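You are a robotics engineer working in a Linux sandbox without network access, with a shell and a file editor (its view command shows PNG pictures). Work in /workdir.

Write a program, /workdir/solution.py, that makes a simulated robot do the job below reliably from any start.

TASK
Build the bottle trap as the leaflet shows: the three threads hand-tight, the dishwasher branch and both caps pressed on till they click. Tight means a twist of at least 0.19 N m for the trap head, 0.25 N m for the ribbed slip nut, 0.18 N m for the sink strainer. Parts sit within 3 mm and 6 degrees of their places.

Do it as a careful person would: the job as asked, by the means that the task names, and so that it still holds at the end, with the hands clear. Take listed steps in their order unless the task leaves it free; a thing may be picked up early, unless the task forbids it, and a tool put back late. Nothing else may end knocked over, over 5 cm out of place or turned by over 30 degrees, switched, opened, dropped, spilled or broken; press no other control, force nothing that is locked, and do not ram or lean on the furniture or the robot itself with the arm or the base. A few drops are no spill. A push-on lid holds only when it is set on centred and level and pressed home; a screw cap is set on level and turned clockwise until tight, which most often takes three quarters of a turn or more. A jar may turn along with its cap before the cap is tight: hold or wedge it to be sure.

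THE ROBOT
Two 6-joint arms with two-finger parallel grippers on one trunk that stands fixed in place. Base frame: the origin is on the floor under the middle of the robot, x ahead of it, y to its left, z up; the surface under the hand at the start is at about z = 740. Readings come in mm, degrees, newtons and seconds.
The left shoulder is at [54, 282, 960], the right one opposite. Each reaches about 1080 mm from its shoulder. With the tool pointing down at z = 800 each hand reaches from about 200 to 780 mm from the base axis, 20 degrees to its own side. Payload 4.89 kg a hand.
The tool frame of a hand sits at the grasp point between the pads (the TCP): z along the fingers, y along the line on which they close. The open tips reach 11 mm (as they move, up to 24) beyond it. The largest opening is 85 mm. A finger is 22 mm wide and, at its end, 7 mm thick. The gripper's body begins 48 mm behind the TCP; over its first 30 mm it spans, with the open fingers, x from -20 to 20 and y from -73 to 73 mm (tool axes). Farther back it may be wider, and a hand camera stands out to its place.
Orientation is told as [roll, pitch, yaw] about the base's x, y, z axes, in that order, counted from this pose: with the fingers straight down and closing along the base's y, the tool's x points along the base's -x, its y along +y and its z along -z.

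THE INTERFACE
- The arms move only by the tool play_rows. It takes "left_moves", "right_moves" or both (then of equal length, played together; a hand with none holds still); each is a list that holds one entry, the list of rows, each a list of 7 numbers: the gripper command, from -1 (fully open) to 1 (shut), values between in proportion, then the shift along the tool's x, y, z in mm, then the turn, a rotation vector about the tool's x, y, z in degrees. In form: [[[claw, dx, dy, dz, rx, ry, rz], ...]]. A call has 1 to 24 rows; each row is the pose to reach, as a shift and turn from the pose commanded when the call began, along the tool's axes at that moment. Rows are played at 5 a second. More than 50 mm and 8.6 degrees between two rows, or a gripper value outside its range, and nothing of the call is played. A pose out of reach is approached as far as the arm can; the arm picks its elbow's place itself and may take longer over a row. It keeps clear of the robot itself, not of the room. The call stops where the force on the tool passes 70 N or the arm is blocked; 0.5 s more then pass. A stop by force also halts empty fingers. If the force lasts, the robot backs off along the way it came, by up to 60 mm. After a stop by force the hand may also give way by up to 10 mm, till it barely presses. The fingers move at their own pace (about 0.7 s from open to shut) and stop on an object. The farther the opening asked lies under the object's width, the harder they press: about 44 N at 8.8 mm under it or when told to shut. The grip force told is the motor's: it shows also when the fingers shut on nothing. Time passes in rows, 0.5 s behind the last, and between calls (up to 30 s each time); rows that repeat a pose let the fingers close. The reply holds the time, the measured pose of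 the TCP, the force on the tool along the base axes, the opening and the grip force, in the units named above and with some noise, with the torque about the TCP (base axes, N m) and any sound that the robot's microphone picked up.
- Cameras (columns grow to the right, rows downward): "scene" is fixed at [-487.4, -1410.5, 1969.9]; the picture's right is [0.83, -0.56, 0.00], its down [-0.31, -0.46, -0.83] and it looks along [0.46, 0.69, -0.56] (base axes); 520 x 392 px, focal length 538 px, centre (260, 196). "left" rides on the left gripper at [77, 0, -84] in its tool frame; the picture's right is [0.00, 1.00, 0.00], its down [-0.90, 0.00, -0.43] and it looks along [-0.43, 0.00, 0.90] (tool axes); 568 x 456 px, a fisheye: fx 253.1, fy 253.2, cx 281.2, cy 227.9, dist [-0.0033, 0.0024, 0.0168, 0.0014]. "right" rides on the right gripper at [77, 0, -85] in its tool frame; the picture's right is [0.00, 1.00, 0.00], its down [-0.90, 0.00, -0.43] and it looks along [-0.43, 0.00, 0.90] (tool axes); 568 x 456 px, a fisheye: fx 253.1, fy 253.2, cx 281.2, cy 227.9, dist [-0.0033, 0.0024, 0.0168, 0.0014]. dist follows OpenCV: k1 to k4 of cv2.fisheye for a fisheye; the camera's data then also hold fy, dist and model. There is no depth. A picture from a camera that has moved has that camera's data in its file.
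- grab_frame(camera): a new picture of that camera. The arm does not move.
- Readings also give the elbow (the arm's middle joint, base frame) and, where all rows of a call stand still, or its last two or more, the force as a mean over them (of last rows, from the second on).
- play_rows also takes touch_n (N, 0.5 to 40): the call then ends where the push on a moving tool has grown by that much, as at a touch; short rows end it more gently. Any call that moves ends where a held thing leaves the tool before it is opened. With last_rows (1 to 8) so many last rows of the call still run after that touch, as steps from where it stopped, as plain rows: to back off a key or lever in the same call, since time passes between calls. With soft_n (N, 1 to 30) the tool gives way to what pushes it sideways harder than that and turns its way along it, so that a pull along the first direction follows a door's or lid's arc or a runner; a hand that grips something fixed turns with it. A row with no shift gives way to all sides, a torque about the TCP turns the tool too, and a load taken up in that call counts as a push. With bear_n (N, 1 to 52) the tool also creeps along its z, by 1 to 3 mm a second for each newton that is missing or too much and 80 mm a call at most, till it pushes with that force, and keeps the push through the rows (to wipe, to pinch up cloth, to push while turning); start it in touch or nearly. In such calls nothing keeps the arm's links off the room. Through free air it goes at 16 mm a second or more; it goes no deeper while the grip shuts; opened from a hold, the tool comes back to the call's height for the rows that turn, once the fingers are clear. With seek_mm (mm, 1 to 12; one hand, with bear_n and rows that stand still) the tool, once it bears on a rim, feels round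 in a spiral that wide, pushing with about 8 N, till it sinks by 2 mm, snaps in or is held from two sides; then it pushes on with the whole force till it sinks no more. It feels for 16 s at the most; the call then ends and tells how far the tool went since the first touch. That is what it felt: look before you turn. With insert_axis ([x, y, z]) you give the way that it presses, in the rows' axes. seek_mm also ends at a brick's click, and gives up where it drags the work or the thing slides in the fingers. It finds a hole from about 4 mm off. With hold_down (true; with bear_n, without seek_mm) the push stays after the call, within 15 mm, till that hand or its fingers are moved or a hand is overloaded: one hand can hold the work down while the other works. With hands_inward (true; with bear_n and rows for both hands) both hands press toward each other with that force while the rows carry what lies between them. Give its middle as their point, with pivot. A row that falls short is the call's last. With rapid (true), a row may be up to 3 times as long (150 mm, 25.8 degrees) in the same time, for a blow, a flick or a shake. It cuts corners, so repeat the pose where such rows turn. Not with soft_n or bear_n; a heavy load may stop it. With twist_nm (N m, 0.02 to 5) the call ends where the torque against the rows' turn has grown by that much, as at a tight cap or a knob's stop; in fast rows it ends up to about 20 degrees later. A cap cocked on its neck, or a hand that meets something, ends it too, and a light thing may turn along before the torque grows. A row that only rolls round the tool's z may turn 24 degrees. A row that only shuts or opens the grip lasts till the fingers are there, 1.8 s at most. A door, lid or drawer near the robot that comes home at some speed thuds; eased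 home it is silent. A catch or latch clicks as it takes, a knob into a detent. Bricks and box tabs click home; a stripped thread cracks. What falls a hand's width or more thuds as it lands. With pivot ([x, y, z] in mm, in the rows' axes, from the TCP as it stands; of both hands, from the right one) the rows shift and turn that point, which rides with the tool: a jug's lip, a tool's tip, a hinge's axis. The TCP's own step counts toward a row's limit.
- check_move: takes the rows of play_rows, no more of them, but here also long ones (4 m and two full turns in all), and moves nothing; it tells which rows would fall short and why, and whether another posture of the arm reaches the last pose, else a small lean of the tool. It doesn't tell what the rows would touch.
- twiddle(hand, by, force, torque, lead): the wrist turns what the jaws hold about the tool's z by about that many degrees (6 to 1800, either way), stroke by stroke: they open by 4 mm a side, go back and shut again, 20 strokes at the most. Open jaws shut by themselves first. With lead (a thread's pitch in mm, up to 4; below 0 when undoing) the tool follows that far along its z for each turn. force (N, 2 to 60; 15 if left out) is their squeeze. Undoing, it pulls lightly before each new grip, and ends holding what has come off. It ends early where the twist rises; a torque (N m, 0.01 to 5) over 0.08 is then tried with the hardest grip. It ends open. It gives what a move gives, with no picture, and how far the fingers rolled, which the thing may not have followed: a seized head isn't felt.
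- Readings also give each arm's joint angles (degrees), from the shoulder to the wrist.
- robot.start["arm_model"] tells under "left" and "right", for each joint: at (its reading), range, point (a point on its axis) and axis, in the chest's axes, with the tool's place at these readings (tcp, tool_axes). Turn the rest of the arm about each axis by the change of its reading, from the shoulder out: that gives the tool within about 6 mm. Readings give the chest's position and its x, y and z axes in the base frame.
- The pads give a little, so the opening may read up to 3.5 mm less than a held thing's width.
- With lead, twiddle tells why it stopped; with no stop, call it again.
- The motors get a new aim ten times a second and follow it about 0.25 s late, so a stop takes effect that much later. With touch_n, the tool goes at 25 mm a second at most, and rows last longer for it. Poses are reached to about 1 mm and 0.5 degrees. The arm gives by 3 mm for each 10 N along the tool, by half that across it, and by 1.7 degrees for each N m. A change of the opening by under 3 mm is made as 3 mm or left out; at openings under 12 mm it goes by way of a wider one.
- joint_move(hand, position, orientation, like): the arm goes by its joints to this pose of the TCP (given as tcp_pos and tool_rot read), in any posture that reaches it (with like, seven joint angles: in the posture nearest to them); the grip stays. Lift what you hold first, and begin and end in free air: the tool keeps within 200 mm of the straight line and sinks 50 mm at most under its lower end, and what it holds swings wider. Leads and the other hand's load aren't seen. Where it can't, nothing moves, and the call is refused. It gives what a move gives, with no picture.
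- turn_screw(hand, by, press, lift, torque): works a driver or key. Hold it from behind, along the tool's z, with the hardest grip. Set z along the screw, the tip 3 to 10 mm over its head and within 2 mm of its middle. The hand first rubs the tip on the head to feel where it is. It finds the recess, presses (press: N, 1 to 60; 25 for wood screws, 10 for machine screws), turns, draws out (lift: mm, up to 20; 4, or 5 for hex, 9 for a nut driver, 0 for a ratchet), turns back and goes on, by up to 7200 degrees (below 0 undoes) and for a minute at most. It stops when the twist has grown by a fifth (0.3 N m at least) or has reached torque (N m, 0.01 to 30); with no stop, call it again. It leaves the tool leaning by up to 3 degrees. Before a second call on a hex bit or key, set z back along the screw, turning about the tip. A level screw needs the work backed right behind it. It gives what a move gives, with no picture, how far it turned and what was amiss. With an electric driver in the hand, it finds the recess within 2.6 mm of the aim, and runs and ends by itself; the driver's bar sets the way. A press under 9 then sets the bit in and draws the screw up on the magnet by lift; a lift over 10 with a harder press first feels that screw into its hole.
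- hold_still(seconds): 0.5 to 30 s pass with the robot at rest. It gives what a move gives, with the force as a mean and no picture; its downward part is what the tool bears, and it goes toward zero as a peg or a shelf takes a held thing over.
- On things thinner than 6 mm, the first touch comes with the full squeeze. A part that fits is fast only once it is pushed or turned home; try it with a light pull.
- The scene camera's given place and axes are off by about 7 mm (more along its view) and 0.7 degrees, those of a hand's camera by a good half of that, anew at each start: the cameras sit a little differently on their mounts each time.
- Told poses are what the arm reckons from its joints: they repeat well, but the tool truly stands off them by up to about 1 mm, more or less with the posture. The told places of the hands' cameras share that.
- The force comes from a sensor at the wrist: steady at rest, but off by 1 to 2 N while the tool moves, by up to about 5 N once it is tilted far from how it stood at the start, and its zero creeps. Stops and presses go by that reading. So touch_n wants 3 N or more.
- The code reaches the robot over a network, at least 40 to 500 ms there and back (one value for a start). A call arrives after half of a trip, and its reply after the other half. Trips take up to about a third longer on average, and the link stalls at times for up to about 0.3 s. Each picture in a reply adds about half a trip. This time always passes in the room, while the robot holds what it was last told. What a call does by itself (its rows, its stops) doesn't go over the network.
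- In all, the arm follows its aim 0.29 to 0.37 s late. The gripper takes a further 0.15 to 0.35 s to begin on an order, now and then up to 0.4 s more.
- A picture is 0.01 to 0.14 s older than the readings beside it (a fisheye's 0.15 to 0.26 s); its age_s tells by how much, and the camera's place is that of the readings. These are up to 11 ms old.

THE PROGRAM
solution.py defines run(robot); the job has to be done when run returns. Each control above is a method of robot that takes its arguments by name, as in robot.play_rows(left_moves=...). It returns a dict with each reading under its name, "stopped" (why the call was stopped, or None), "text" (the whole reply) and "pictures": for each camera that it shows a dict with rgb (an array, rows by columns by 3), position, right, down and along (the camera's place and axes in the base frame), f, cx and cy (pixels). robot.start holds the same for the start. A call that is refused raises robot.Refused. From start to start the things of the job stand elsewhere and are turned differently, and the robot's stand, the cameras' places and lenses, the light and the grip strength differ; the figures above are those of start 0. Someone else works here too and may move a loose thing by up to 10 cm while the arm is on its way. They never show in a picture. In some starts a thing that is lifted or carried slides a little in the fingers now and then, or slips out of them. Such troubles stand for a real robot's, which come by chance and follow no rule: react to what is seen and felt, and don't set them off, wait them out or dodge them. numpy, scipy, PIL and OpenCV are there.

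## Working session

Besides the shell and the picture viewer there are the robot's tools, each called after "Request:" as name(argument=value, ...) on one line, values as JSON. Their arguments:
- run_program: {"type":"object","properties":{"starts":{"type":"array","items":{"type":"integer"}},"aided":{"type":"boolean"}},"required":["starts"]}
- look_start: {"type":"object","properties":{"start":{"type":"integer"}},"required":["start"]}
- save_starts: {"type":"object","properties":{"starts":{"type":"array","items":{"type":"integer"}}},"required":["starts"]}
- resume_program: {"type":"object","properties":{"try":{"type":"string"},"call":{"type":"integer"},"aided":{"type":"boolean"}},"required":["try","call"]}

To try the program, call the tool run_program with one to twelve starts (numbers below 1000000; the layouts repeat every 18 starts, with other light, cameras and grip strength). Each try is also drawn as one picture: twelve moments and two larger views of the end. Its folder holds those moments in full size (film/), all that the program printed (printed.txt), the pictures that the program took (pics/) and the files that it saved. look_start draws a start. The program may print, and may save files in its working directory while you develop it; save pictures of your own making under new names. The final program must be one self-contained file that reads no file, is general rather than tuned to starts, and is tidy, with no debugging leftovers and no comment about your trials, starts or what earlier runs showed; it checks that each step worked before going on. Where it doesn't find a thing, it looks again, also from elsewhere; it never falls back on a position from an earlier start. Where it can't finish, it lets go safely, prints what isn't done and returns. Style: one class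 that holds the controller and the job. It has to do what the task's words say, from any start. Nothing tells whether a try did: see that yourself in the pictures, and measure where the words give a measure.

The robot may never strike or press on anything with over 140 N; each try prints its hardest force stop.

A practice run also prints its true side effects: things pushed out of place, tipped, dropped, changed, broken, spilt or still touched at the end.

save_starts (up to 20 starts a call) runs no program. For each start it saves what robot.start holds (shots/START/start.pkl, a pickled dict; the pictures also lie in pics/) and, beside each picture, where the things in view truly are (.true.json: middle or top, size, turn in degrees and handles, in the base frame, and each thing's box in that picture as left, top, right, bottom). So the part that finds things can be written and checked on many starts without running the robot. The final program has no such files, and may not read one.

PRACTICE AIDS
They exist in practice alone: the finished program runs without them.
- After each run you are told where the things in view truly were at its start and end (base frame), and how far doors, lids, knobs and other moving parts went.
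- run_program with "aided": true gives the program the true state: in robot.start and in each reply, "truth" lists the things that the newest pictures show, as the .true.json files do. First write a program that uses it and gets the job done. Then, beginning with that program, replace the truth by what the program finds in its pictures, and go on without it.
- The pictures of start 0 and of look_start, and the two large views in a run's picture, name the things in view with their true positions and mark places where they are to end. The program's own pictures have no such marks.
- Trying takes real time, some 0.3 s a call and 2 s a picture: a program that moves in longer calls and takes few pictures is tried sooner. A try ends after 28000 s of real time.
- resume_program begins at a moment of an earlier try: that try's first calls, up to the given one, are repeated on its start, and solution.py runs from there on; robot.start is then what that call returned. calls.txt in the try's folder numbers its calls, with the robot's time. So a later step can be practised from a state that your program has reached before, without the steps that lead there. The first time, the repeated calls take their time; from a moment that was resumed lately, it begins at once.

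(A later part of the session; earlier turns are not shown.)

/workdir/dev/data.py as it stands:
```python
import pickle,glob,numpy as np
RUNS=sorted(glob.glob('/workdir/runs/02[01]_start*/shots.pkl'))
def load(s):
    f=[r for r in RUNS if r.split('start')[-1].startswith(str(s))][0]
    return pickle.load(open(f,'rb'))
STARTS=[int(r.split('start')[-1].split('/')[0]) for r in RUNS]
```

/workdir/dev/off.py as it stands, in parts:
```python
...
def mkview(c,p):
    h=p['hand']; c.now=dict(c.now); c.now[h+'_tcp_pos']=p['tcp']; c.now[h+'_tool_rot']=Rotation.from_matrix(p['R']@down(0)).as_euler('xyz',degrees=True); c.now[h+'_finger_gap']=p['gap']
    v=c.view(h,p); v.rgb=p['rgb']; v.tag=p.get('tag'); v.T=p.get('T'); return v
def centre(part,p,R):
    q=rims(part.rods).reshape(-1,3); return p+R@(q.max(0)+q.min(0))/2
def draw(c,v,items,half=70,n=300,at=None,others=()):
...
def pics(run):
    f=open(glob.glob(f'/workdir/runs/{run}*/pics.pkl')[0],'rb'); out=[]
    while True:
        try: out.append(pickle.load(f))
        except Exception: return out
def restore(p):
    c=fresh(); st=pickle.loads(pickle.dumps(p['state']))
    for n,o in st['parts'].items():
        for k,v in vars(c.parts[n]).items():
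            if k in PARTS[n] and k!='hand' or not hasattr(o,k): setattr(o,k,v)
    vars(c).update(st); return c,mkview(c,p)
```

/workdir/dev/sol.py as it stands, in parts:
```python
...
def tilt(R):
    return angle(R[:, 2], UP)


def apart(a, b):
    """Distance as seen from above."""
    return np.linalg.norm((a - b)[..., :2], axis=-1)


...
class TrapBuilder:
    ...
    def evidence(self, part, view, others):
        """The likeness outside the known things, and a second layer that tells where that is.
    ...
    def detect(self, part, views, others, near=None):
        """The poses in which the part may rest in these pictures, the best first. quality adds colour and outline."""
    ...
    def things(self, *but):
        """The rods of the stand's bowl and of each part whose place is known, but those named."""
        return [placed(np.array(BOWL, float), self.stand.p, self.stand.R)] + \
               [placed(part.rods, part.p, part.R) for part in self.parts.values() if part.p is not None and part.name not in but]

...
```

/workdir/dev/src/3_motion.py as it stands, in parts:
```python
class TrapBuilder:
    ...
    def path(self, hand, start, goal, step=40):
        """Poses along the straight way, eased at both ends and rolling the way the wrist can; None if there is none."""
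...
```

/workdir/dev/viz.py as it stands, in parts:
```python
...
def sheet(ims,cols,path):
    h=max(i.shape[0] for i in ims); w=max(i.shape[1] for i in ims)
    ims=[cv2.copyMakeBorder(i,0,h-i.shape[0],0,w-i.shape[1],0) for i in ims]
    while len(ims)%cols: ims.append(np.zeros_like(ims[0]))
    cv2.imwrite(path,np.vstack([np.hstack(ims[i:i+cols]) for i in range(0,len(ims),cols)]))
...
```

Request:
run_program(starts=[198,200,201,203,205,206,207,208,210,215], aided=true)

```text
start 198: the program ran to its end; ended at 998 s after 547 calls; force stops 0; side effects: none; picture: runs/026_start198/film.png
truly, at the start (base frame, mm): catch cup middle [507.0, 309.0, 785.0], turned 24.0 degrees; bowl seal middle [445.0, 400.0, 763.0], turned -90.0 degrees; vent float middle [685.0, 401.0, 764.0], turned 49.0 degrees; dip tube middle [541.0, -319.0, 756.0], turned -180.0 degrees; slip washer middle [435.0, 10.0, 764.0], turned -90.0 degrees; strainer gasket middle [535.0, -150.0, 763.0], turned -90.0 degrees; strainer insert middle [606.0, -58.0, 770.0], turned 10.0 degrees; trap head middle [536.0, 435.0, 775.0], turned 105.0 degrees; vent cap middle [631.0, 344.0, 765.0], turned -127.0 degrees; ribbed slip nut middle [417.0, -65.0, 763.0], turned -35.0 degrees; dishwasher branch middle [531.0, -15.0, 779.0], turned 75.0 degrees; spigot cap middle [429.0, -216.0, 750.0], turned -71.0 degrees; sink strainer middle [635.0, 10.0, 772.0], turned -90.0 degrees; leaflet middle [789.0, 150.0, 885.0], turned -90.0 degrees; trap bowl stand middle [585.0, 150.0, 791.0], turned -90.0 degrees; trap parts board middle [640.0, 150.0, 761.0], turned -90.0 degrees
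truly, at the end (base frame, mm): dip tube middle [435.0, 134.0, 834.0], turned -161.0 degrees; slip washer middle [435.0, 10.0, 764.0], turned -90.0 degrees; strainer gasket middle [535.0, -150.0, 763.0], turned -90.0 degrees; strainer insert middle [606.0, -58.0, 770.0], turned 10.0 degrees; trap head middle [585.0, 119.0, 857.0], turned -90.0 degrees; vent cap middle [585.0, 86.0, 893.0], turned 94.0 degrees; ribbed slip nut middle [417.0, -65.0, 763.0], turned -35.0 degrees; dishwasher branch middle [531.0, -15.0, 779.0], turned 75.0 degrees; spigot cap middle [429.0, -216.0, 750.0], turned -71.0 degrees; sink strainer middle [635.0, 10.0, 772.0], turned -90.0 degrees; trap bowl stand middle [585.0, 150.0, 791.0], turned -90.0 degrees
The dip tube: it does not show in the hand as it was taken.
The dip tube: it does not show in the hand as it was taken.
The dip tube: it does not show in the hand as it was taken.
The dip tube: it does not show in the hand as it was taken.
The dip tube: it does not show in the hand as it was taken.
The dip tube: it does not show in the hand as it was taken.
The dip tube: it slipped out of the fingers.
The dip tube: it does not show in the hand as it was taken.
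The dip tube: it does not show in the hand as it was taken.
The dip tube: it does not show in the hand as it was taken.
Stopped: the dip tube would not go on.
Not done: dip tube, slip washer, ribbed slip nut, dishwasher branch, spigot cap, strainer gasket, sink strainer, strainer insert.

start 200: the program ran to its end; ended at 1150 s after 600 calls; force stops 3, the hardest at 124 N; side effects: none; picture: runs/026_start200/film.png
truly, at the start (base frame, mm): catch cup middle [473.0, -3.0, 785.0], turned 76.0 degrees; bowl seal middle [495.0, 200.0, 763.0], turned -90.0 degrees; vent float middle [745.0, 182.0, 764.0], turned -13.0 degrees; dip tube middle [611.0, -423.0, 822.0], turned -129.0 degrees; slip washer middle [485.0, -190.0, 764.0], turned -90.0 degrees; strainer gasket middle [585.0, -350.0, 763.0], turned -90.0 degrees; strainer insert middle [674.0, -288.0, 770.0], turned -164.0 degrees; trap head middle [644.0, 231.0, 775.0], turned 80.0 degrees; vent cap middle [523.0, 278.0, 765.0], turned 49.0 degrees; ribbed slip nut middle [449.0, -280.0, 763.0], turned -34.0 degrees; dishwasher branch middle [589.0, -196.0, 779.0], turned 31.0 degrees; spigot cap middle [448.0, -428.0, 752.0], turned -179.0 degrees; sink strainer middle [685.0, -190.0, 772.0], turned -90.0 degrees; trap bowl stand middle [635.0, -50.0, 791.0], turned -90.0 degrees; trap parts board middle [690.0, -50.0, 761.0], turned -90.0 degrees; leaflet middle [839.0, -50.0, 885.0], turned -90.0 degrees
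truly, at the end (base frame, mm): dip tube middle [614.0, -28.0, 860.0], turned 78.0 degrees; strainer gasket middle [585.0, -350.0, 763.0], turned -90.0 degrees; strainer insert middle [674.0, -288.0, 770.0], turned -164.0 degrees; trap head middle [613.0, -58.0, 857.0], turned -90.0 degrees; vent cap middle [613.0, -91.0, 893.0], turned -76.0 degrees; ribbed slip nut middle [613.0, -27.0, 896.0], turned 76.0 degrees; dishwasher branch middle [601.0, -12.0, 952.0], turned -50.0 degrees; spigot cap middle [448.0, -428.0, 752.0], turned -179.0 degrees; sink strainer middle [685.0, -190.0, 772.0], turned -90.0 degrees
The dishwasher branch: it slipped out of the fingers.
The dishwasher branch is not home yet.
The dishwasher branch: it has slid in the fingers.
The dishwasher branch: the arm was stopped: stopped in row 11 (right hand): the force on the tool passed its limit at 124 N (the readings are from after the stop); the commanded pose is now the measured one.
The dishwasher branch: the arm was stopped: stopped in row 5 (right hand): the force on the tool passed its limit at 76 N (the readings are from after the stop); the commanded pose is now the measured one.
The dishwasher branch: the arm was stopped: stopped in row 3 (right hand): the force on the tool passed its limit at 117 N (the readings are from after the stop); the commanded pose is now the measured one.
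Stopped: the dishwasher branch is not to be found.
Not done: dishwasher branch, spigot cap, strainer gasket, sink strainer, strainer insert.

start 201: the program ran to its end; ended at 1367 s after 752 calls; force stops 0; side effects: none; picture: runs/026_start201/film.png
truly, at the start (base frame, mm): catch cup middle [582.0, 112.0, 785.0], turned 119.0 degrees; bowl seal middle [495.0, 250.0, 763.0], turned -90.0 degrees; vent float middle [702.0, 303.0, 764.0], turned -7.0 degrees; dip tube middle [502.0, -374.0, 822.0], turned 42.0 degrees; slip washer middle [485.0, -140.0, 764.0], turned -90.0 degrees; strainer gasket middle [585.0, -300.0, 763.0], turned -90.0 degrees; strainer insert middle [648.0, -243.0, 770.0], turned -82.0 degrees; trap head middle [640.0, 192.0, 775.0], turned -170.0 degrees; vent cap middle [578.0, 346.0, 765.0], turned 59.0 degrees; ribbed slip nut middle [458.0, -239.0, 763.0], turned 27.0 degrees; dishwasher branch middle [568.0, -135.0, 779.0], turned -106.0 degrees; spigot cap middle [586.0, -371.0, 750.0], turned -155.0 degrees; sink strainer middle [685.0, -140.0, 772.0], turned -90.0 degrees; trap bowl stand middle [635.0, 0.0, 791.0], turned -90.0 degrees; yellow dish towel middle [820.0, -491.0, 769.0], its own corners [[933.0, -544.0, 746.0], [835.0, -499.0, 741.0], [742.0, -443.0, 741.0], [850.0, -429.0, 741.0]], 16% lying open; trap parts board middle [690.0, 0.0, 761.0], turned -90.0 degrees
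truly, at the end (base frame, mm): catch cup middle [635.0, 0.0, 807.0], turned -151.0 degrees; dip tube middle [636.0, 0.0, 859.0], turned -48.0 degrees; slip washer middle [636.0, 0.0, 898.0], turned 180.0 degrees; strainer gasket middle [636.0, 0.0, 972.0], turned 28.0 degrees; strainer insert middle [636.0, 1.0, 996.0], turned 41.0 degrees; trap head middle [635.0, -31.0, 857.0], turned -90.0 degrees; vent cap middle [635.0, -64.0, 893.0], turned 179.0 degrees; ribbed slip nut middle [635.0, 0.0, 896.0], turned 108.0 degrees; dishwasher branch middle [635.0, 21.0, 951.0], turned -89.0 degrees; spigot cap middle [635.0, 56.0, 972.0], turned -39.0 degrees; sink strainer middle [636.0, 0.0, 979.0], turned 102.0 degrees
The bowl seal: it has slid in the fingers.
The bowl seal: it did not come up with the hand.
The bottle trap is built.

start 203: the program ran to its end; ended at 588 s after 391 calls; force stops 0; side effects: none; picture: runs/026_start203/film.png
truly, at the start (base frame, mm): catch cup middle [527.0, 114.0, 785.0], turned 162.0 degrees; bowl seal middle [445.0, 250.0, 763.0], turned -90.0 degrees; vent float middle [642.0, 200.0, 764.0], turned 118.0 degrees; dip tube middle [558.0, -373.0, 822.0], turned -107.0 degrees; slip washer middle [435.0, -140.0, 764.0], turned -90.0 degrees; strainer gasket middle [535.0, -300.0, 763.0], turned -90.0 degrees; strainer insert middle [424.0, -209.0, 770.0], turned 66.0 degrees; trap head middle [449.0, 354.0, 772.0], turned -152.0 degrees; vent cap middle [626.0, 376.0, 755.0], turned -11.0 degrees; ribbed slip nut middle [420.0, 18.0, 763.0], turned 75.0 degrees; dishwasher branch middle [535.0, -190.0, 779.0], turned -90.0 degrees; spigot cap middle [460.0, -400.0, 750.0], turned -96.0 degrees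; sink strainer middle [635.0, -140.0, 772.0], turned -90.0 degrees; trap bowl stand middle [585.0, 0.0, 791.0], turned -90.0 degrees; leaflet middle [789.0, 0.0, 885.0], turned -90.0 degrees; trap parts board middle [640.0, 0.0, 761.0], turned -90.0 degrees
truly, at the end (base frame, mm): catch cup middle [585.0, 0.0, 807.0], turned -109.0 degrees; bowl seal middle [576.0, 65.0, 769.0], turned -161.0 degrees; vent float middle [642.0, 200.0, 764.0], turned 118.0 degrees; dip tube middle [558.0, -373.0, 822.0], turned -107.0 degrees; slip washer middle [435.0, -140.0, 764.0], turned -90.0 degrees; strainer gasket middle [535.0, -300.0, 763.0], turned -90.0 degrees; strainer insert middle [424.0, -209.0, 770.0], turned 66.0 degrees; trap head middle [449.0, 354.0, 772.0], turned -152.0 degrees; vent cap middle [626.0, 376.0, 755.0], turned -11.0 degrees; ribbed slip nut middle [420.0, 18.0, 763.0], turned 75.0 degrees; dishwasher branch middle [535.0, -190.0, 779.0], turned -90.0 degrees; spigot cap middle [460.0, -400.0, 750.0], turned -96.0 degrees; sink strainer middle [635.0, -140.0, 772.0], turned -90.0 degrees
The bowl seal: it does not show in the hand as it was taken.
The bowl seal: it is not on the trap.
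The bowl seal: it does not show in the hand as it was taken.
The bowl seal: it is not on the trap.
The bowl seal: it did not come up with the hand.
The bowl seal: it does not show in the hand as it was taken.
The bowl seal: it is not on the trap.
The bowl seal: it did not come up with the hand.
The bowl seal: it does not show in the hand as it was taken.
The bowl seal: it is not on the trap.
Stopped: the bowl seal would not go on.
Not done: bowl seal, trap head, vent float, vent cap, dip tube, slip washer, ribbed slip nut, dishwasher branch, spigot cap, strainer gasket, sink strainer, strainer insert.

start 205: the program ran to its end; ended at 428 s after 249 calls; force stops 0; side effects: none; picture: runs/026_start205/film.png
truly, at the start (base frame, mm): catch cup middle [589.0, 54.0, 785.0], turned -16.0 degrees; bowl seal middle [545.0, 200.0, 763.0], turned -90.0 degrees; vent float middle [756.0, 185.0, 764.0], turned 21.0 degrees; dip tube middle [637.0, -447.0, 822.0], turned 134.0 degrees; slip washer middle [535.0, -190.0, 764.0], turned -90.0 degrees; strainer gasket middle [635.0, -350.0, 763.0], turned -90.0 degrees; strainer insert middle [735.0, -270.0, 770.0], turned -90.0 degrees; trap head middle [645.0, 199.0, 789.0], turned -90.0 degrees; vent cap middle [658.0, 358.0, 753.0], turned 106.0 degrees; ribbed slip nut middle [567.0, -275.0, 763.0], turned -90.0 degrees; dishwasher branch middle [635.0, -240.0, 779.0], turned -90.0 degrees; spigot cap middle [547.0, -425.0, 752.0], turned -174.0 degrees; sink strainer middle [731.0, -180.0, 772.0], turned -147.0 degrees; trap bowl stand middle [685.0, -50.0, 791.0], turned -90.0 degrees; trap parts board middle [740.0, -50.0, 761.0], turned -90.0 degrees; leaflet middle [889.0, -50.0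, 885.0], turned -90.0 degrees
truly, at the end (base frame, mm): catch cup middle [685.0, -49.0, 807.0], turned -168.0 degrees; bowl seal middle [600.0, 114.0, 755.0], turned -86.0 degrees; vent float middle [756.0, 185.0, 764.0], turned 21.0 degrees; dip tube middle [637.0, -447.0, 822.0], turned 134.0 degrees; slip washer middle [535.0, -190.0, 764.0], turned -90.0 degrees; strainer gasket middle [635.0, -350.0, 763.0], turned -90.0 degrees; strainer insert middle [735.0, -270.0, 770.0], turned -90.0 degrees; trap head middle [645.0, 199.0, 789.0], turned -90.0 degrees; vent cap middle [658.0, 358.0, 753.0], turned 106.0 degrees; ribbed slip nut middle [567.0, -275.0, 763.0], turned -90.0 degrees; dishwasher branch middle [635.0, -240.0, 779.0], turned -90.0 degrees; spigot cap middle [547.0, -425.0, 752.0], turned -174.0 degrees; sink strainer middle [731.0, -180.0, 772.0], turned -147.0 degrees
The bowl seal: it does not show in the hand as it was taken.
The bowl seal: it is not on the trap.
Stopped: the bowl seal is not to be found.
Not done: bowl seal, trap head, vent float, vent cap, dip tube, slip washer, ribbed slip nut, dishwasher branch, spigot cap, strainer gasket, sink strainer, strainer insert.

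start 206: the program ran to its end; ended at 531 s after 268 calls; force stops 0; side effects: none; picture: runs/026_start206/film.png
truly, at the start (base frame, mm): catch cup middle [448.0, 160.0, 785.0], turned 123.0 degrees; bowl seal middle [495.0, 300.0, 763.0], turned -90.0 degrees; vent float middle [693.0, 243.0, 764.0], turned -6.0 degrees; dip tube middle [488.0, -336.0, 822.0], turned -49.0 degrees; slip washer middle [485.0, -90.0, 764.0], turned -90.0 degrees; strainer gasket middle [585.0, -250.0, 763.0], turned -90.0 degrees; strainer insert middle [685.0, -170.0, 770.0], turned -90.0 degrees; trap head middle [605.0, 248.0, 775.0], turned 138.0 degrees; vent cap middle [513.0, 373.0, 765.0], turned 101.0 degrees; ribbed slip nut middle [460.0, -180.0, 763.0], turned -135.0 degrees; dishwasher branch middle [549.0, -102.0, 779.0], turned -90.0 degrees; spigot cap middle [557.0, -328.0, 752.0], turned -173.0 degrees; sink strainer middle [525.0, 0.0, 772.0], turned 140.0 degrees; trap bowl stand middle [635.0, 50.0, 791.0], turned -90.0 degrees; trap parts board middle [690.0, 50.0, 761.0], turned -90.0 degrees; yellow dish towel middle [820.0, -441.0, 769.0], its own corners [[933.0, -494.0, 746.0], [835.0, -449.0, 741.0], [742.0, -393.0, 741.0], [850.0, -379.0, 741.0]], 16% lying open
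truly, at the end (base frame, mm): catch cup middle [634.0, 50.0, 807.0], turned -129.0 degrees; bowl seal middle [691.0, 87.0, 769.0], turned -24.0 degrees; vent float middle [693.0, 243.0, 764.0], turned -6.0 degrees; dip tube middle [488.0, -336.0, 822.0], turned -49.0 degrees; slip washer middle [485.0, -90.0, 764.0], turned -90.0 degrees; strainer gasket middle [585.0, -250.0, 763.0], turned -90.0 degrees; strainer insert middle [685.0, -170.0, 770.0], turned -90.0 degrees; trap head middle [605.0, 248.0, 775.0], turned 138.0 degrees; vent cap middle [513.0, 373.0, 765.0], turned 101.0 degrees; ribbed slip nut middle [460.0, -180.0, 763.0], turned -135.0 degrees; dishwasher branch middle [549.0, -102.0, 779.0], turned -90.0 degrees; spigot cap middle [557.0, -328.0, 752.0], turned -173.0 degrees; sink strainer middle [525.0, 0.0, 772.0], turned 140.0 degrees
The catch cup: it slipped out of the fingers.
The bowl seal: it does not show in the hand as it was taken.
The bowl seal: it is not on the trap.
Stopped: the bowl seal is not to be found.
Not done: bowl seal, trap head, vent float, vent cap, dip tube, slip washer, ribbed slip nut, dishwasher branch, spigot cap, strainer gasket, sink strainer, strainer insert.

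start 207: the program ran to its end; ended at 1259 s after 602 calls; force stops 0; side effects: none; picture: runs/026_start207/film.png
truly, at the start (base frame, mm): catch cup middle [697.0, 123.0, 785.0], turned 177.0 degrees; bowl seal middle [645.0, 250.0, 763.0], turned -90.0 degrees; vent float middle [881.0, 235.0, 764.0], turned -167.0 degrees; dip tube middle [813.0, -453.0, 756.0], turned -179.0 degrees; slip washer middle [635.0, -140.0, 764.0], turned -90.0 degrees; strainer gasket middle [735.0, -300.0, 763.0], turned -90.0 degrees; strainer insert middle [821.0, -212.0, 770.0], turned 47.0 degrees; trap head middle [795.0, 167.0, 775.0], turned -13.0 degrees; vent cap middle [817.0, 328.0, 765.0], turned -85.0 degrees; ribbed slip nut middle [627.0, -244.0, 763.0], turned -112.0 degrees; dishwasher branch middle [735.0, -189.0, 779.0], turned -90.0 degrees; spigot cap middle [656.0, -343.0, 762.0], turned 114.0 degrees; sink strainer middle [835.0, -140.0, 772.0], turned -90.0 degrees; trap bowl stand middle [785.0, 0.0, 791.0], turned -90.0 degrees; trap parts board middle [840.0, 0.0, 761.0], turned -90.0 degrees
truly, at the end (base frame, mm): catch cup middle [785.0, 0.0, 807.0], turned -91.0 degrees; dip tube middle [629.0, -14.0, 834.0], turned 28.0 degrees; slip washer middle [635.0, -140.0, 764.0], turned -90.0 degrees; strainer gasket middle [735.0, -300.0, 763.0], turned -90.0 degrees; strainer insert middle [821.0, -212.0, 770.0], turned 47.0 degrees; trap head middle [785.0, -31.0, 857.0], turned -90.0 degrees; vent cap middle [785.0, -64.0, 893.0], turned -100.0 degrees; ribbed slip nut middle [627.0, -244.0, 763.0], turned -112.0 degrees; dishwasher branch middle [735.0, -190.0, 779.0], turned -90.0 degrees; spigot cap middle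 [656.0, -343.0, 762.0], turned 114.0 degrees; sink strainer middle [835.0, -140.0, 772.0], turned -90.0 degrees
The trap head: it has slid in the fingers.
The dip tube: it does not show in the hand as it was taken.
The dip tube: it does not show in the hand as it was taken.
The dip tube: it does not show in the hand as it was taken.
The dip tube: it does not show in the hand as it was taken.
The dip tube: it does not show in the hand as it was taken.
The dip tube: it does not show in the hand as it was taken.
The dip tube: it does not show in the hand as it was taken.
The dip tube: it does not show in the hand as it was taken.
The dip tube: it does not show in the hand as it was taken.
The dip tube: it does not show in the hand as it was taken.
Stopped: it slipped out of the fingers.
Not done: dip tube, slip washer, ribbed slip nut, dishwasher branch, spigot cap, strainer gasket, sink strainer, strainer insert.

start 208: the program ran to its end; ended at 1390 s after 831 calls; force stops 0; side effects: none; picture: runs/026_start208/film.png
truly, at the start (base frame, mm): catch cup middle [586.0, 157.0, 785.0], turned -75.0 degrees; bowl seal middle [595.0, 300.0, 763.0], turned -90.0 degrees; vent float middle [792.0, 326.0, 764.0], turned -70.0 degrees; dip tube middle [619.0, -297.0, 834.0], turned -25.0 degrees; slip washer middle [585.0, -90.0, 764.0], turned -90.0 degrees; strainer gasket middle [685.0, -250.0, 763.0], turned -90.0 degrees; strainer insert middle [796.0, -171.0, 770.0], turned 44.0 degrees; trap head middle [714.0, 242.0, 775.0], turned 174.0 degrees; vent cap middle [693.0, 392.0, 765.0], turned -66.0 degrees; ribbed slip nut middle [617.0, -182.0, 763.0], turned 109.0 degrees; dishwasher branch middle [600.0, 55.0, 779.0], turned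 -77.0 degrees; spigot cap middle [781.0, -332.0, 750.0], turned 148.0 degrees; sink strainer middle [785.0, -90.0, 772.0], turned -90.0 degrees; trap bowl stand middle [735.0, 50.0, 791.0], turned -90.0 degrees; trap parts board middle [790.0, 50.0, 761.0], turned -90.0 degrees; leaflet middle [939.0, 50.0, 885.0], turned -90.0 degrees
truly, at the end (base frame, mm): catch cup middle [735.0, 49.0, 807.0], turned 147.0 degrees; dip tube middle [572.0, -262.0, 834.0], turned 60.0 degrees; slip washer middle [585.0, -90.0, 764.0], turned -90.0 degrees; strainer gasket middle [685.0, -250.0, 763.0], turned -90.0 degrees; strainer insert middle [796.0, -171.0, 770.0], turned 44.0 degrees; trap head middle [735.0, 19.0, 857.0], turned -90.0 degrees; vent cap middle [735.0, -14.0, 893.0], turned 53.0 degrees; ribbed slip nut middle [617.0, -182.0, 763.0], turned 109.0 degrees; dishwasher branch middle [600.0, 55.0, 779.0], turned -77.0 degrees; spigot cap middle [781.0, -332.0, 750.0], turned 148.0 degrees; sink strainer middle [785.0, -90.0, 772.0], turned -90.0 degrees
The dip tube: it does not go on to its seat.
The dip tube: it does not go on to its seat.
The dip tube: it does not go on to its seat.
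The dip tube: it does not go on to its seat.
The dip tube: it does not go on to its seat.
The dip tube: it does not go on to its seat.
The dip tube: it does not go on to its seat.
The dip tube: it does not go on to its seat.
The dip tube: it does not go on to its seat.
The dip tube: it does not go on to its seat.
Stopped: the dip tube would not go on.
Not done: dip tube, slip washer, ribbed slip nut, dishwasher branch, spigot cap, strainer gasket, sink strainer, strainer insert.

start 210: the program ran to its end; ended at 1367 s after 703 calls; force stops 0; side effects: none; picture: runs/026_start210/film.png
truly, at the start (base frame, mm): catch cup middle [536.0, 170.0, 785.0], turned 125.0 degrees; bowl seal middle [545.0, 350.0, 763.0], turned -90.0 degrees; vent float middle [797.0, 396.0, 764.0], turned -19.0 degrees; dip tube middle [737.0, -277.0, 822.0], turned 18.0 degrees; slip washer middle [535.0, -40.0, 764.0], turned -90.0 degrees; strainer gasket middle [635.0, -200.0, 763.0], turned -90.0 degrees; strainer insert middle [735.0, -120.0, 770.0], turned -90.0 degrees; trap head middle [639.0, 296.0, 775.0], turned -4.0 degrees; vent cap middle [560.0, 416.0, 765.0], turned -128.0 degrees; ribbed slip nut middle [527.0, 63.0, 763.0], turned -92.0 degrees; dishwasher branch middle [628.0, -65.0, 779.0], turned 11.0 degrees; spigot cap middle [608.0, -278.0, 750.0], turned 134.0 degrees; sink strainer middle [735.0, -40.0, 772.0], turned -90.0 degrees; trap bowl stand middle [685.0, 100.0, 791.0], turned -90.0 degrees; trap parts board middle [740.0, 100.0, 761.0], turned -90.0 degrees; leaflet middle [889.0, 100.0, 885.0], turned -90.0 degrees
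truly, at the end (base frame, mm): dip tube middle [686.0, 100.0, 859.0], turned 112.0 degrees; slip washer middle [686.0, 100.0, 898.0], turned 44.0 degrees; strainer gasket middle [685.0, 100.0, 972.0], turned 90.0 degrees; strainer insert middle [686.0, 101.0, 996.0], turned -21.0 degrees; trap head middle [686.0, 68.0, 857.0], turned -90.0 degrees; vent cap middle [686.0, 36.0, 893.0], turned 97.0 degrees; ribbed slip nut middle [685.0, 100.0, 896.0], turned 9.0 degrees; dishwasher branch middle [685.0, 121.0, 951.0], turned -89.0 degrees; spigot cap middle [685.0, 156.0, 972.0], turned 174.0 degrees; sink strainer middle [686.0, 100.0, 979.0], turned -127.0 degrees
The dishwasher branch: the jaws did not get hold of it.
The bottle trap is built.

start 215: the program ran to its end; ended at 482 s after 230 calls; force stops 0; side effects: none; picture: runs/026_start215/film.png
truly, at the start (base frame, mm): catch cup middle [568.0, 183.0, 785.0], turned 66.0 degrees; bowl seal middle [595.0, 400.0, 763.0], turned -90.0 degrees; vent float middle [823.0, 386.0, 764.0], turned 60.0 degrees; dip tube middle [768.0, -189.0, 834.0], turned 31.0 degrees; slip washer middle [585.0, 10.0, 764.0], turned -90.0 degrees; strainer gasket middle [685.0, -150.0, 763.0], turned -90.0 degrees; strainer insert middle [565.0, 96.0, 770.0], turned -117.0 degrees; trap head middle [759.0, 424.0, 775.0], turned -96.0 degrees; vent cap middle [718.0, 516.0, 758.0], turned -12.0 degrees; ribbed slip nut middle [601.0, -72.0, 763.0], turned 4.0 degrees; dishwasher branch middle [685.0, -40.0, 779.0], turned -90.0 degrees; spigot cap middle [536.0, -183.0, 762.0], turned -155.0 degrees; sink strainer middle [780.0, 25.0, 772.0], turned -116.0 degrees; trap bowl stand middle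 [735.0, 150.0, 791.0], turned -90.0 degrees; trap parts board middle [790.0, 150.0, 761.0], turned -90.0 degrees; leaflet middle [939.0, 150.0, 885.0], turned -90.0 degrees
truly, at the end (base frame, mm): catch cup middle [735.0, 150.0, 807.0], turned -76.0 degrees; bowl seal middle [794.0, 181.0, 767.0], turned -50.0 degrees; vent float middle [823.0, 386.0, 764.0], turned 60.0 degrees; dip tube middle [768.0, -189.0, 834.0], turned 31.0 degrees; slip washer middle [585.0, 10.0, 764.0], turned -90.0 degrees; strainer gasket middle [685.0, -150.0, 763.0], turned -90.0 degrees; strainer insert middle [565.0, 96.0, 770.0], turned -117.0 degrees; trap head middle [759.0, 424.0, 775.0], turned -96.0 degrees; vent cap middle [718.0, 516.0, 758.0], turned -12.0 degrees; ribbed slip nut middle [601.0, -72.0, 763.0], turned 4.0 degrees; dishwasher branch middle [685.0, -40.0, 779.0], turned -90.0 degrees; spigot cap middle [536.0, -183.0, 762.0], turned -155.0 degrees; sink strainer middle [780.0, 25.0, 772.0], turned -116.0 degrees
The bowl seal: it has slid in the fingers.
Stopped: the bowl seal is not to be found.
Not done: bowl seal, trap head, vent float, vent cap, dip tube, slip washer, ribbed slip nut, dishwasher branch, spigot cap, strainer gasket, sink strainer, strainer insert.
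```

```bash
cd /workdir; for s in 201 203 205 206 215; do echo $s; awk '/^== /{p=($0~/seal/)} p' runs/026_start$s/log.txt | cut -c1-120 | grep -v "grip room" | head -14; done; grep -h "pinch" runs/026*/log.txt | awk '{printf "%s/%s ",$2,$3}'
```

```text
201
== bowl seal call 81 pic 20 t=149.7
  located q=0.60+0.72 err=-0.1,0.1,0.8 t0/0
   pinch 49.00 0.05
   pinch 48.67 1.05
   pinch 48.67 1.38
  lineup held d=2.0,0.0,0.3 tilt=3.8 true d=0,0,5 t0 seat d=0.0,0.0 sup=0.77,0.72,0.48,0.57 tint=0.92
!! The bowl seal: it has slid in the fingers.
   pinch 48.67 1.60
  put down bowl seal -140,249,9 lean 0 dz=-1.2
  located q=0.59+0.64 err=-0.2,-0.6,-0.5 t0/5
   pinch 49.00 2.15
   pinch 49.33 0.18
   pinch 49.00 0.08
   pinch 48.67 0.03
203
== bowl seal call 81 pic 20 t=148.6
  located q=0.73+0.66 err=0.0,0.7,0.3 t0/0
   pinch 49.00 0.10
   pinch 48.67 0.08
   pinch 48.34 1.67
   pinch 48.34 1.00
  lineup held d=0.0,0.0,0.0 tilt=0.0 true d=288,145,98 t0 seat d=0.0,0.0 sup=0.41,0.69,0.11,0.12 tint=-0.34
!! The bowl seal: it does not show in the hand as it was taken.
   pinch 48.34 0.05
!! The bowl seal: it is not on the trap.
  located q=0.72+0.68 err=0.5,0.6,0.3 t0/0
   pinch 49.00 0.95
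   pinch 49.00 0.78
   HEARD 177 : thud
205
== bowl seal call 82 pic 20 t=157.6
  located q=0.72+0.62 err=0.5,-1.3,0.5 t0/0
   pinch 49.00 0.08
   pinch 48.67 1.30
   pinch 48.67 1.25
   HEARD 111 : thud
  lineup held d=0.0,0.0,0.0 tilt=0.0 true d=197,100,104 t0 seat d=0.0,0.0 sup=0.77,0.63,0.12,0.12 tint=-0.40
!! The bowl seal: it does not show in the hand as it was taken.
   pinch 48.67 0.03
!! The bowl seal: it is not on the trap.
!! Stopped: the bowl seal is not to be found.
!! Not done: bowl seal, trap head, vent float, vent cap, dip tube, slip washer, ribbed slip nut, dishwasher branch, spig
end 249 428.2 cpu 41
206
== bowl seal call 101 pic 23 t=219.2
  located q=0.63+0.70 err=-0.3,-0.2,0.5 t0/0
   pinch 49.00 2.73
   pinch 49.33 0.68
   pinch 49.33 0.70
  lineup held d=0.0,0.0,0.0 tilt=0.0 true d=-4,51,90 t145 seat d=0.0,0.0 sup=0.68,0.69,0.12,0.12 tint=-0.45
!! The bowl seal: it does not show in the hand as it was taken.
   pinch 49.33 0.08
!! The bowl seal: it is not on the trap.
!! Stopped: the bowl seal is not to be found.
!! Not done: bowl seal, trap head, vent float, vent cap, dip tube, slip washer, ribbed slip nut, dishwasher branch, spig
end 268 531.3 cpu 46
215
== bowl seal call 82 pic 20 t=185.9
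  located q=0.69+0.60 err=0.5,-0.2,0.3 t0/0
   pinch 49.00 1.58
   pinch 49.00 0.62
  lineup held d=2.9,0.0,0.3 tilt=3.6 true d=1,-0,5 t1 seat d=0.0,0.0 sup=0.70,0.65,0.36,0.60 tint=0.90
!! The bowl seal: it has slid in the fingers.
   pinch 49.00 1.15
  put down bowl seal -140,250,8 lean 0 dz=-2.8
!! Stopped: the bowl seal is not to be found.
!! Not done: bowl seal, trap head, vent float, vent cap, dip tube, slip washer, ribbed slip nut, dishwasher branch, spig
end 230 482.0 cpu 43
49.00/0.18 48.67/0.05 48.34/2.02 48.67/0.30 48.67/0.27 49.00/1.07 49.00/0.52 49.00/0.05 48.67/1.05 48.67/1.38 48.67/1.60 49.00/2.15 49.33/0.18 49.00/0.08 48.67/0.03 48.34/2.55 48.67/0.62 48.67/0.05 48.67/0.05 49.00/1.60 49.00/0.65 47.00/2.72 47.33/0.80 47.33/0.75 49.00/0.10 48.67/0.08 48.34/1.67 48.34/1.00 48.34/0.05 49.00/0.95 49.00/0.78 49.00/0.08 49.00/0.05 48.67/0.00 48.34/1.12 48.34/0.08 48.34/0.05 49.00/0.78 49.00/1.10 49.00/0.05 49.00/0.82 49.00/0.03 49.00/0.03 49.00/0.38 49.00/0.22 49.00/0.05 49.00/0.08 48.67/1.30 48.67/1.25 48.67/0.03 49.00/2.73 49.33/0.68 49.33/0.70 49.33/0.08 49.00/0.43 49.00/0.40 49.00/0.33 49.00/0.28 49.00/0.03 48.67/2.20 49.00/0.50 49.00/0.60 47.00/2.55 47.33/0.23 47.00/0.22 46.67/2.80 47.00/0.45 47.00/0.65 49.00/1.58 49.00/0.62 49.00/1.15 
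```

```bash
cd /workdir; for d in runs/026*; do awk '/^== /{p=($0~/seal|gasket/)} p' $d/log.txt | grep "pinch\|grip room\|lineup\|did not\|HEARD" | sed 's/lineup.*true/TRUE/; s/seat d.*//; s/grip room.*g=/g=/; s/pinch//; s/!!.*/NOTUP/' | tr -s ' \n' ' ' | sed 's/\(TRUE[^t]*t[0-9]*\|NOTUP\)/\1\n/g' | cut -c1-200; echo; done
```

```text
 49.00 0.18 48.67 0.05 48.34 2.02 48.67 0.30 g=49.2/0.1 F=-0.4,0.4,0.3 48.67 0.27 TRUE d=0,1,1 t0
 

 49.00 1.07 g=49.2/0.5 F=0.1,0.3,1.0 49.00 0.52 TRUE d=1,-0,2 t0
 

 49.00 0.05 48.67 1.05 g=48.8/1.0 F=0.1,0.4,0.1 48.67 1.38 TRUE d=0,0,5 t0
 48.67 1.60 49.00 2.15 49.33 0.18 49.00 0.08 48.67 0.03 48.34 2.55 48.67 0.62 g=49.2/0.7 F=0.2,0.2,0.2 48.67 0.05 NOTUP
 48.67 0.05 49.00 1.60 g=49.5/1.6 F=0.1,0.2,0.7 49.00 0.65 TRUE d=-0,0,1 t5
 47.00 2.72 47.33 0.80 g=48.0/0.6 F=-0.1,-0.6,0.1 47.33 0.75 TRUE d=1,0,0 t0
 

 49.00 0.10 48.67 0.08 48.34 1.67 g=48.7/1.5 F=0.0,-0.2,0.2 48.34 1.00 TRUE d=288,145,98 t0
 48.34 0.05 49.00 0.95 g=49.6/0.6 F=0.1,0.3,0.0 49.00 0.78 HEARD 177 : thud TRUE d=86,42,91 t0
 49.00 0.08 49.00 0.05 48.67 0.00 48.34 1.12 g=48.7/1.7 F=-0.3,0.2,0.8 48.34 0.08 NOTUP
 48.34 0.05 49.00 0.78 g=49.6/1.0 F=0.2,0.3,1.2 49.00 1.10 TRUE d=80,51,90 t180
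 49.00 0.05 49.00 0.82 g=49.6/0.3 F=0.0,0.5,0.7 49.00 0.03 NOTUP
 49.00 0.03 49.00 0.38 g=49.3/0.3 F=0.1,-0.1,1.2 49.00 0.22 TRUE d=80,51,90 t180
 49.00 0.05 

 49.00 0.08 48.67 1.30 g=49.3/1.3 F=0.6,-0.2,1.4 48.67 1.25 HEARD 111 : thud TRUE d=197,100,104 t0
 48.67 0.03 

 49.00 2.73 49.33 0.68 g=49.9/0.5 F=-0.3,0.2,0.8 49.33 0.70 TRUE d=-4,51,90 t145
 49.33 0.08 

 49.00 0.43 g=49.3/0.4 F=0.2,-0.3,-0.3 49.00 0.40 TRUE d=1,-0,1 t0
 

 49.00 0.33 g=49.7/0.1 F=-0.3,-0.6,-0.2 49.00 0.28 TRUE d=0,-1,1 t1
 

 49.00 0.03 48.67 2.20 49.00 0.50 g=49.6/0.6 F=0.0,-0.2,1.2 49.00 0.60 TRUE d=-0,0,1 t0
 47.00 2.55 47.33 0.23 47.00 0.22 46.67 2.80 47.00 0.45 g=47.7/0.5 F=-0.3,-0.3,0.3 47.00 0.65 TRUE d=-0,0,-0 t0
 

 49.00 1.58 g=49.3/1.4 F=-0.7,0.5,0.1 49.00 0.62 TRUE d=1,-0,5 t1
 49.00 1.15 
```

```bash
cd /workdir; cat > /tmp/e.py <<'E'
import sys; sys.path.insert(0,"/workdir/dev")
from off import *
ims=[]
for run in ('026_start205','026_start206','026_start215','026_start203'):
    P=pics(run); idx=[i for i,p in enumerate(P) if 'search' in p['where']]
    c,_=restore(P[idx[-1]]); part=c.parts['bowl seal']; part.p=None; T=P[-1]['T']['bowl seal']; t=np.array(T['centre']); print(run,T['centre'],T['tilt'],len(idx))
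    for a in range(0,min(18,len(idx)),6):
        V=[mkview(c,P[i]) for i in idx[a:a+6]]
        for o in c.detect(part,V,c.things())[:1]: print(a,np.round(centre(part,o.p,o.R),1),round(tilt(o.R)),round(o.score,2),round(o.support,2))
    V=sorted([mkview(c,P[i]) for i in idx[:12]],key=lambda v:apart(v.position,t))[:3]
    for v in V[::2]:
        ims.append(draw(c,v,[],half=60,n=240,at=t)); v.rgb=np.dstack([((c.evidence(part,v,c.things())[...,0]+1)*127).astype(np.uint8)]*3); ims.append(draw(c,v,[],half=60,n=240,at=t))
sheet(ims,4,'/tmp/a.png')
E
python3 /tmp/e.py
```

```text
026_start205 [600.0, 114.0, 755.0] 0 36
0 [689.5 -18.6 766.4] 0 0.21 0.35
6 [690.2 -19.  766.2] 0 0.41 0.39
12 [688.  -17.2 768.9] 0 0.19 0.36
026_start206 [691.0, 87.0, 769.0] 145 36
0 [643.5 260.  750. ] 0 0.18 0.4
6 [639.7  81.4 766.3] 0 0.39 0.42
12 [607.5 232.1 755.3] 0 0.13 0.58
026_start215 [794.0, 181.0, 767.0] 150 30
0 [796.4 177.  760.1] 0 0.22 0.32
6 [791.3 179.9 758.2] 0 0.17 0.46
12 [791.4 179.4 757.8] 0 0.19 0.42
026_start203 [576.0, 65.0, 769.0] 180 18
0 [444.9 252.5 761.3] 0 0.61 0.68
6 [566.7  62.  765.3] 0 0.45 0.74
12 [577.2  66.2 765.5] 0 0.46 0.73
```

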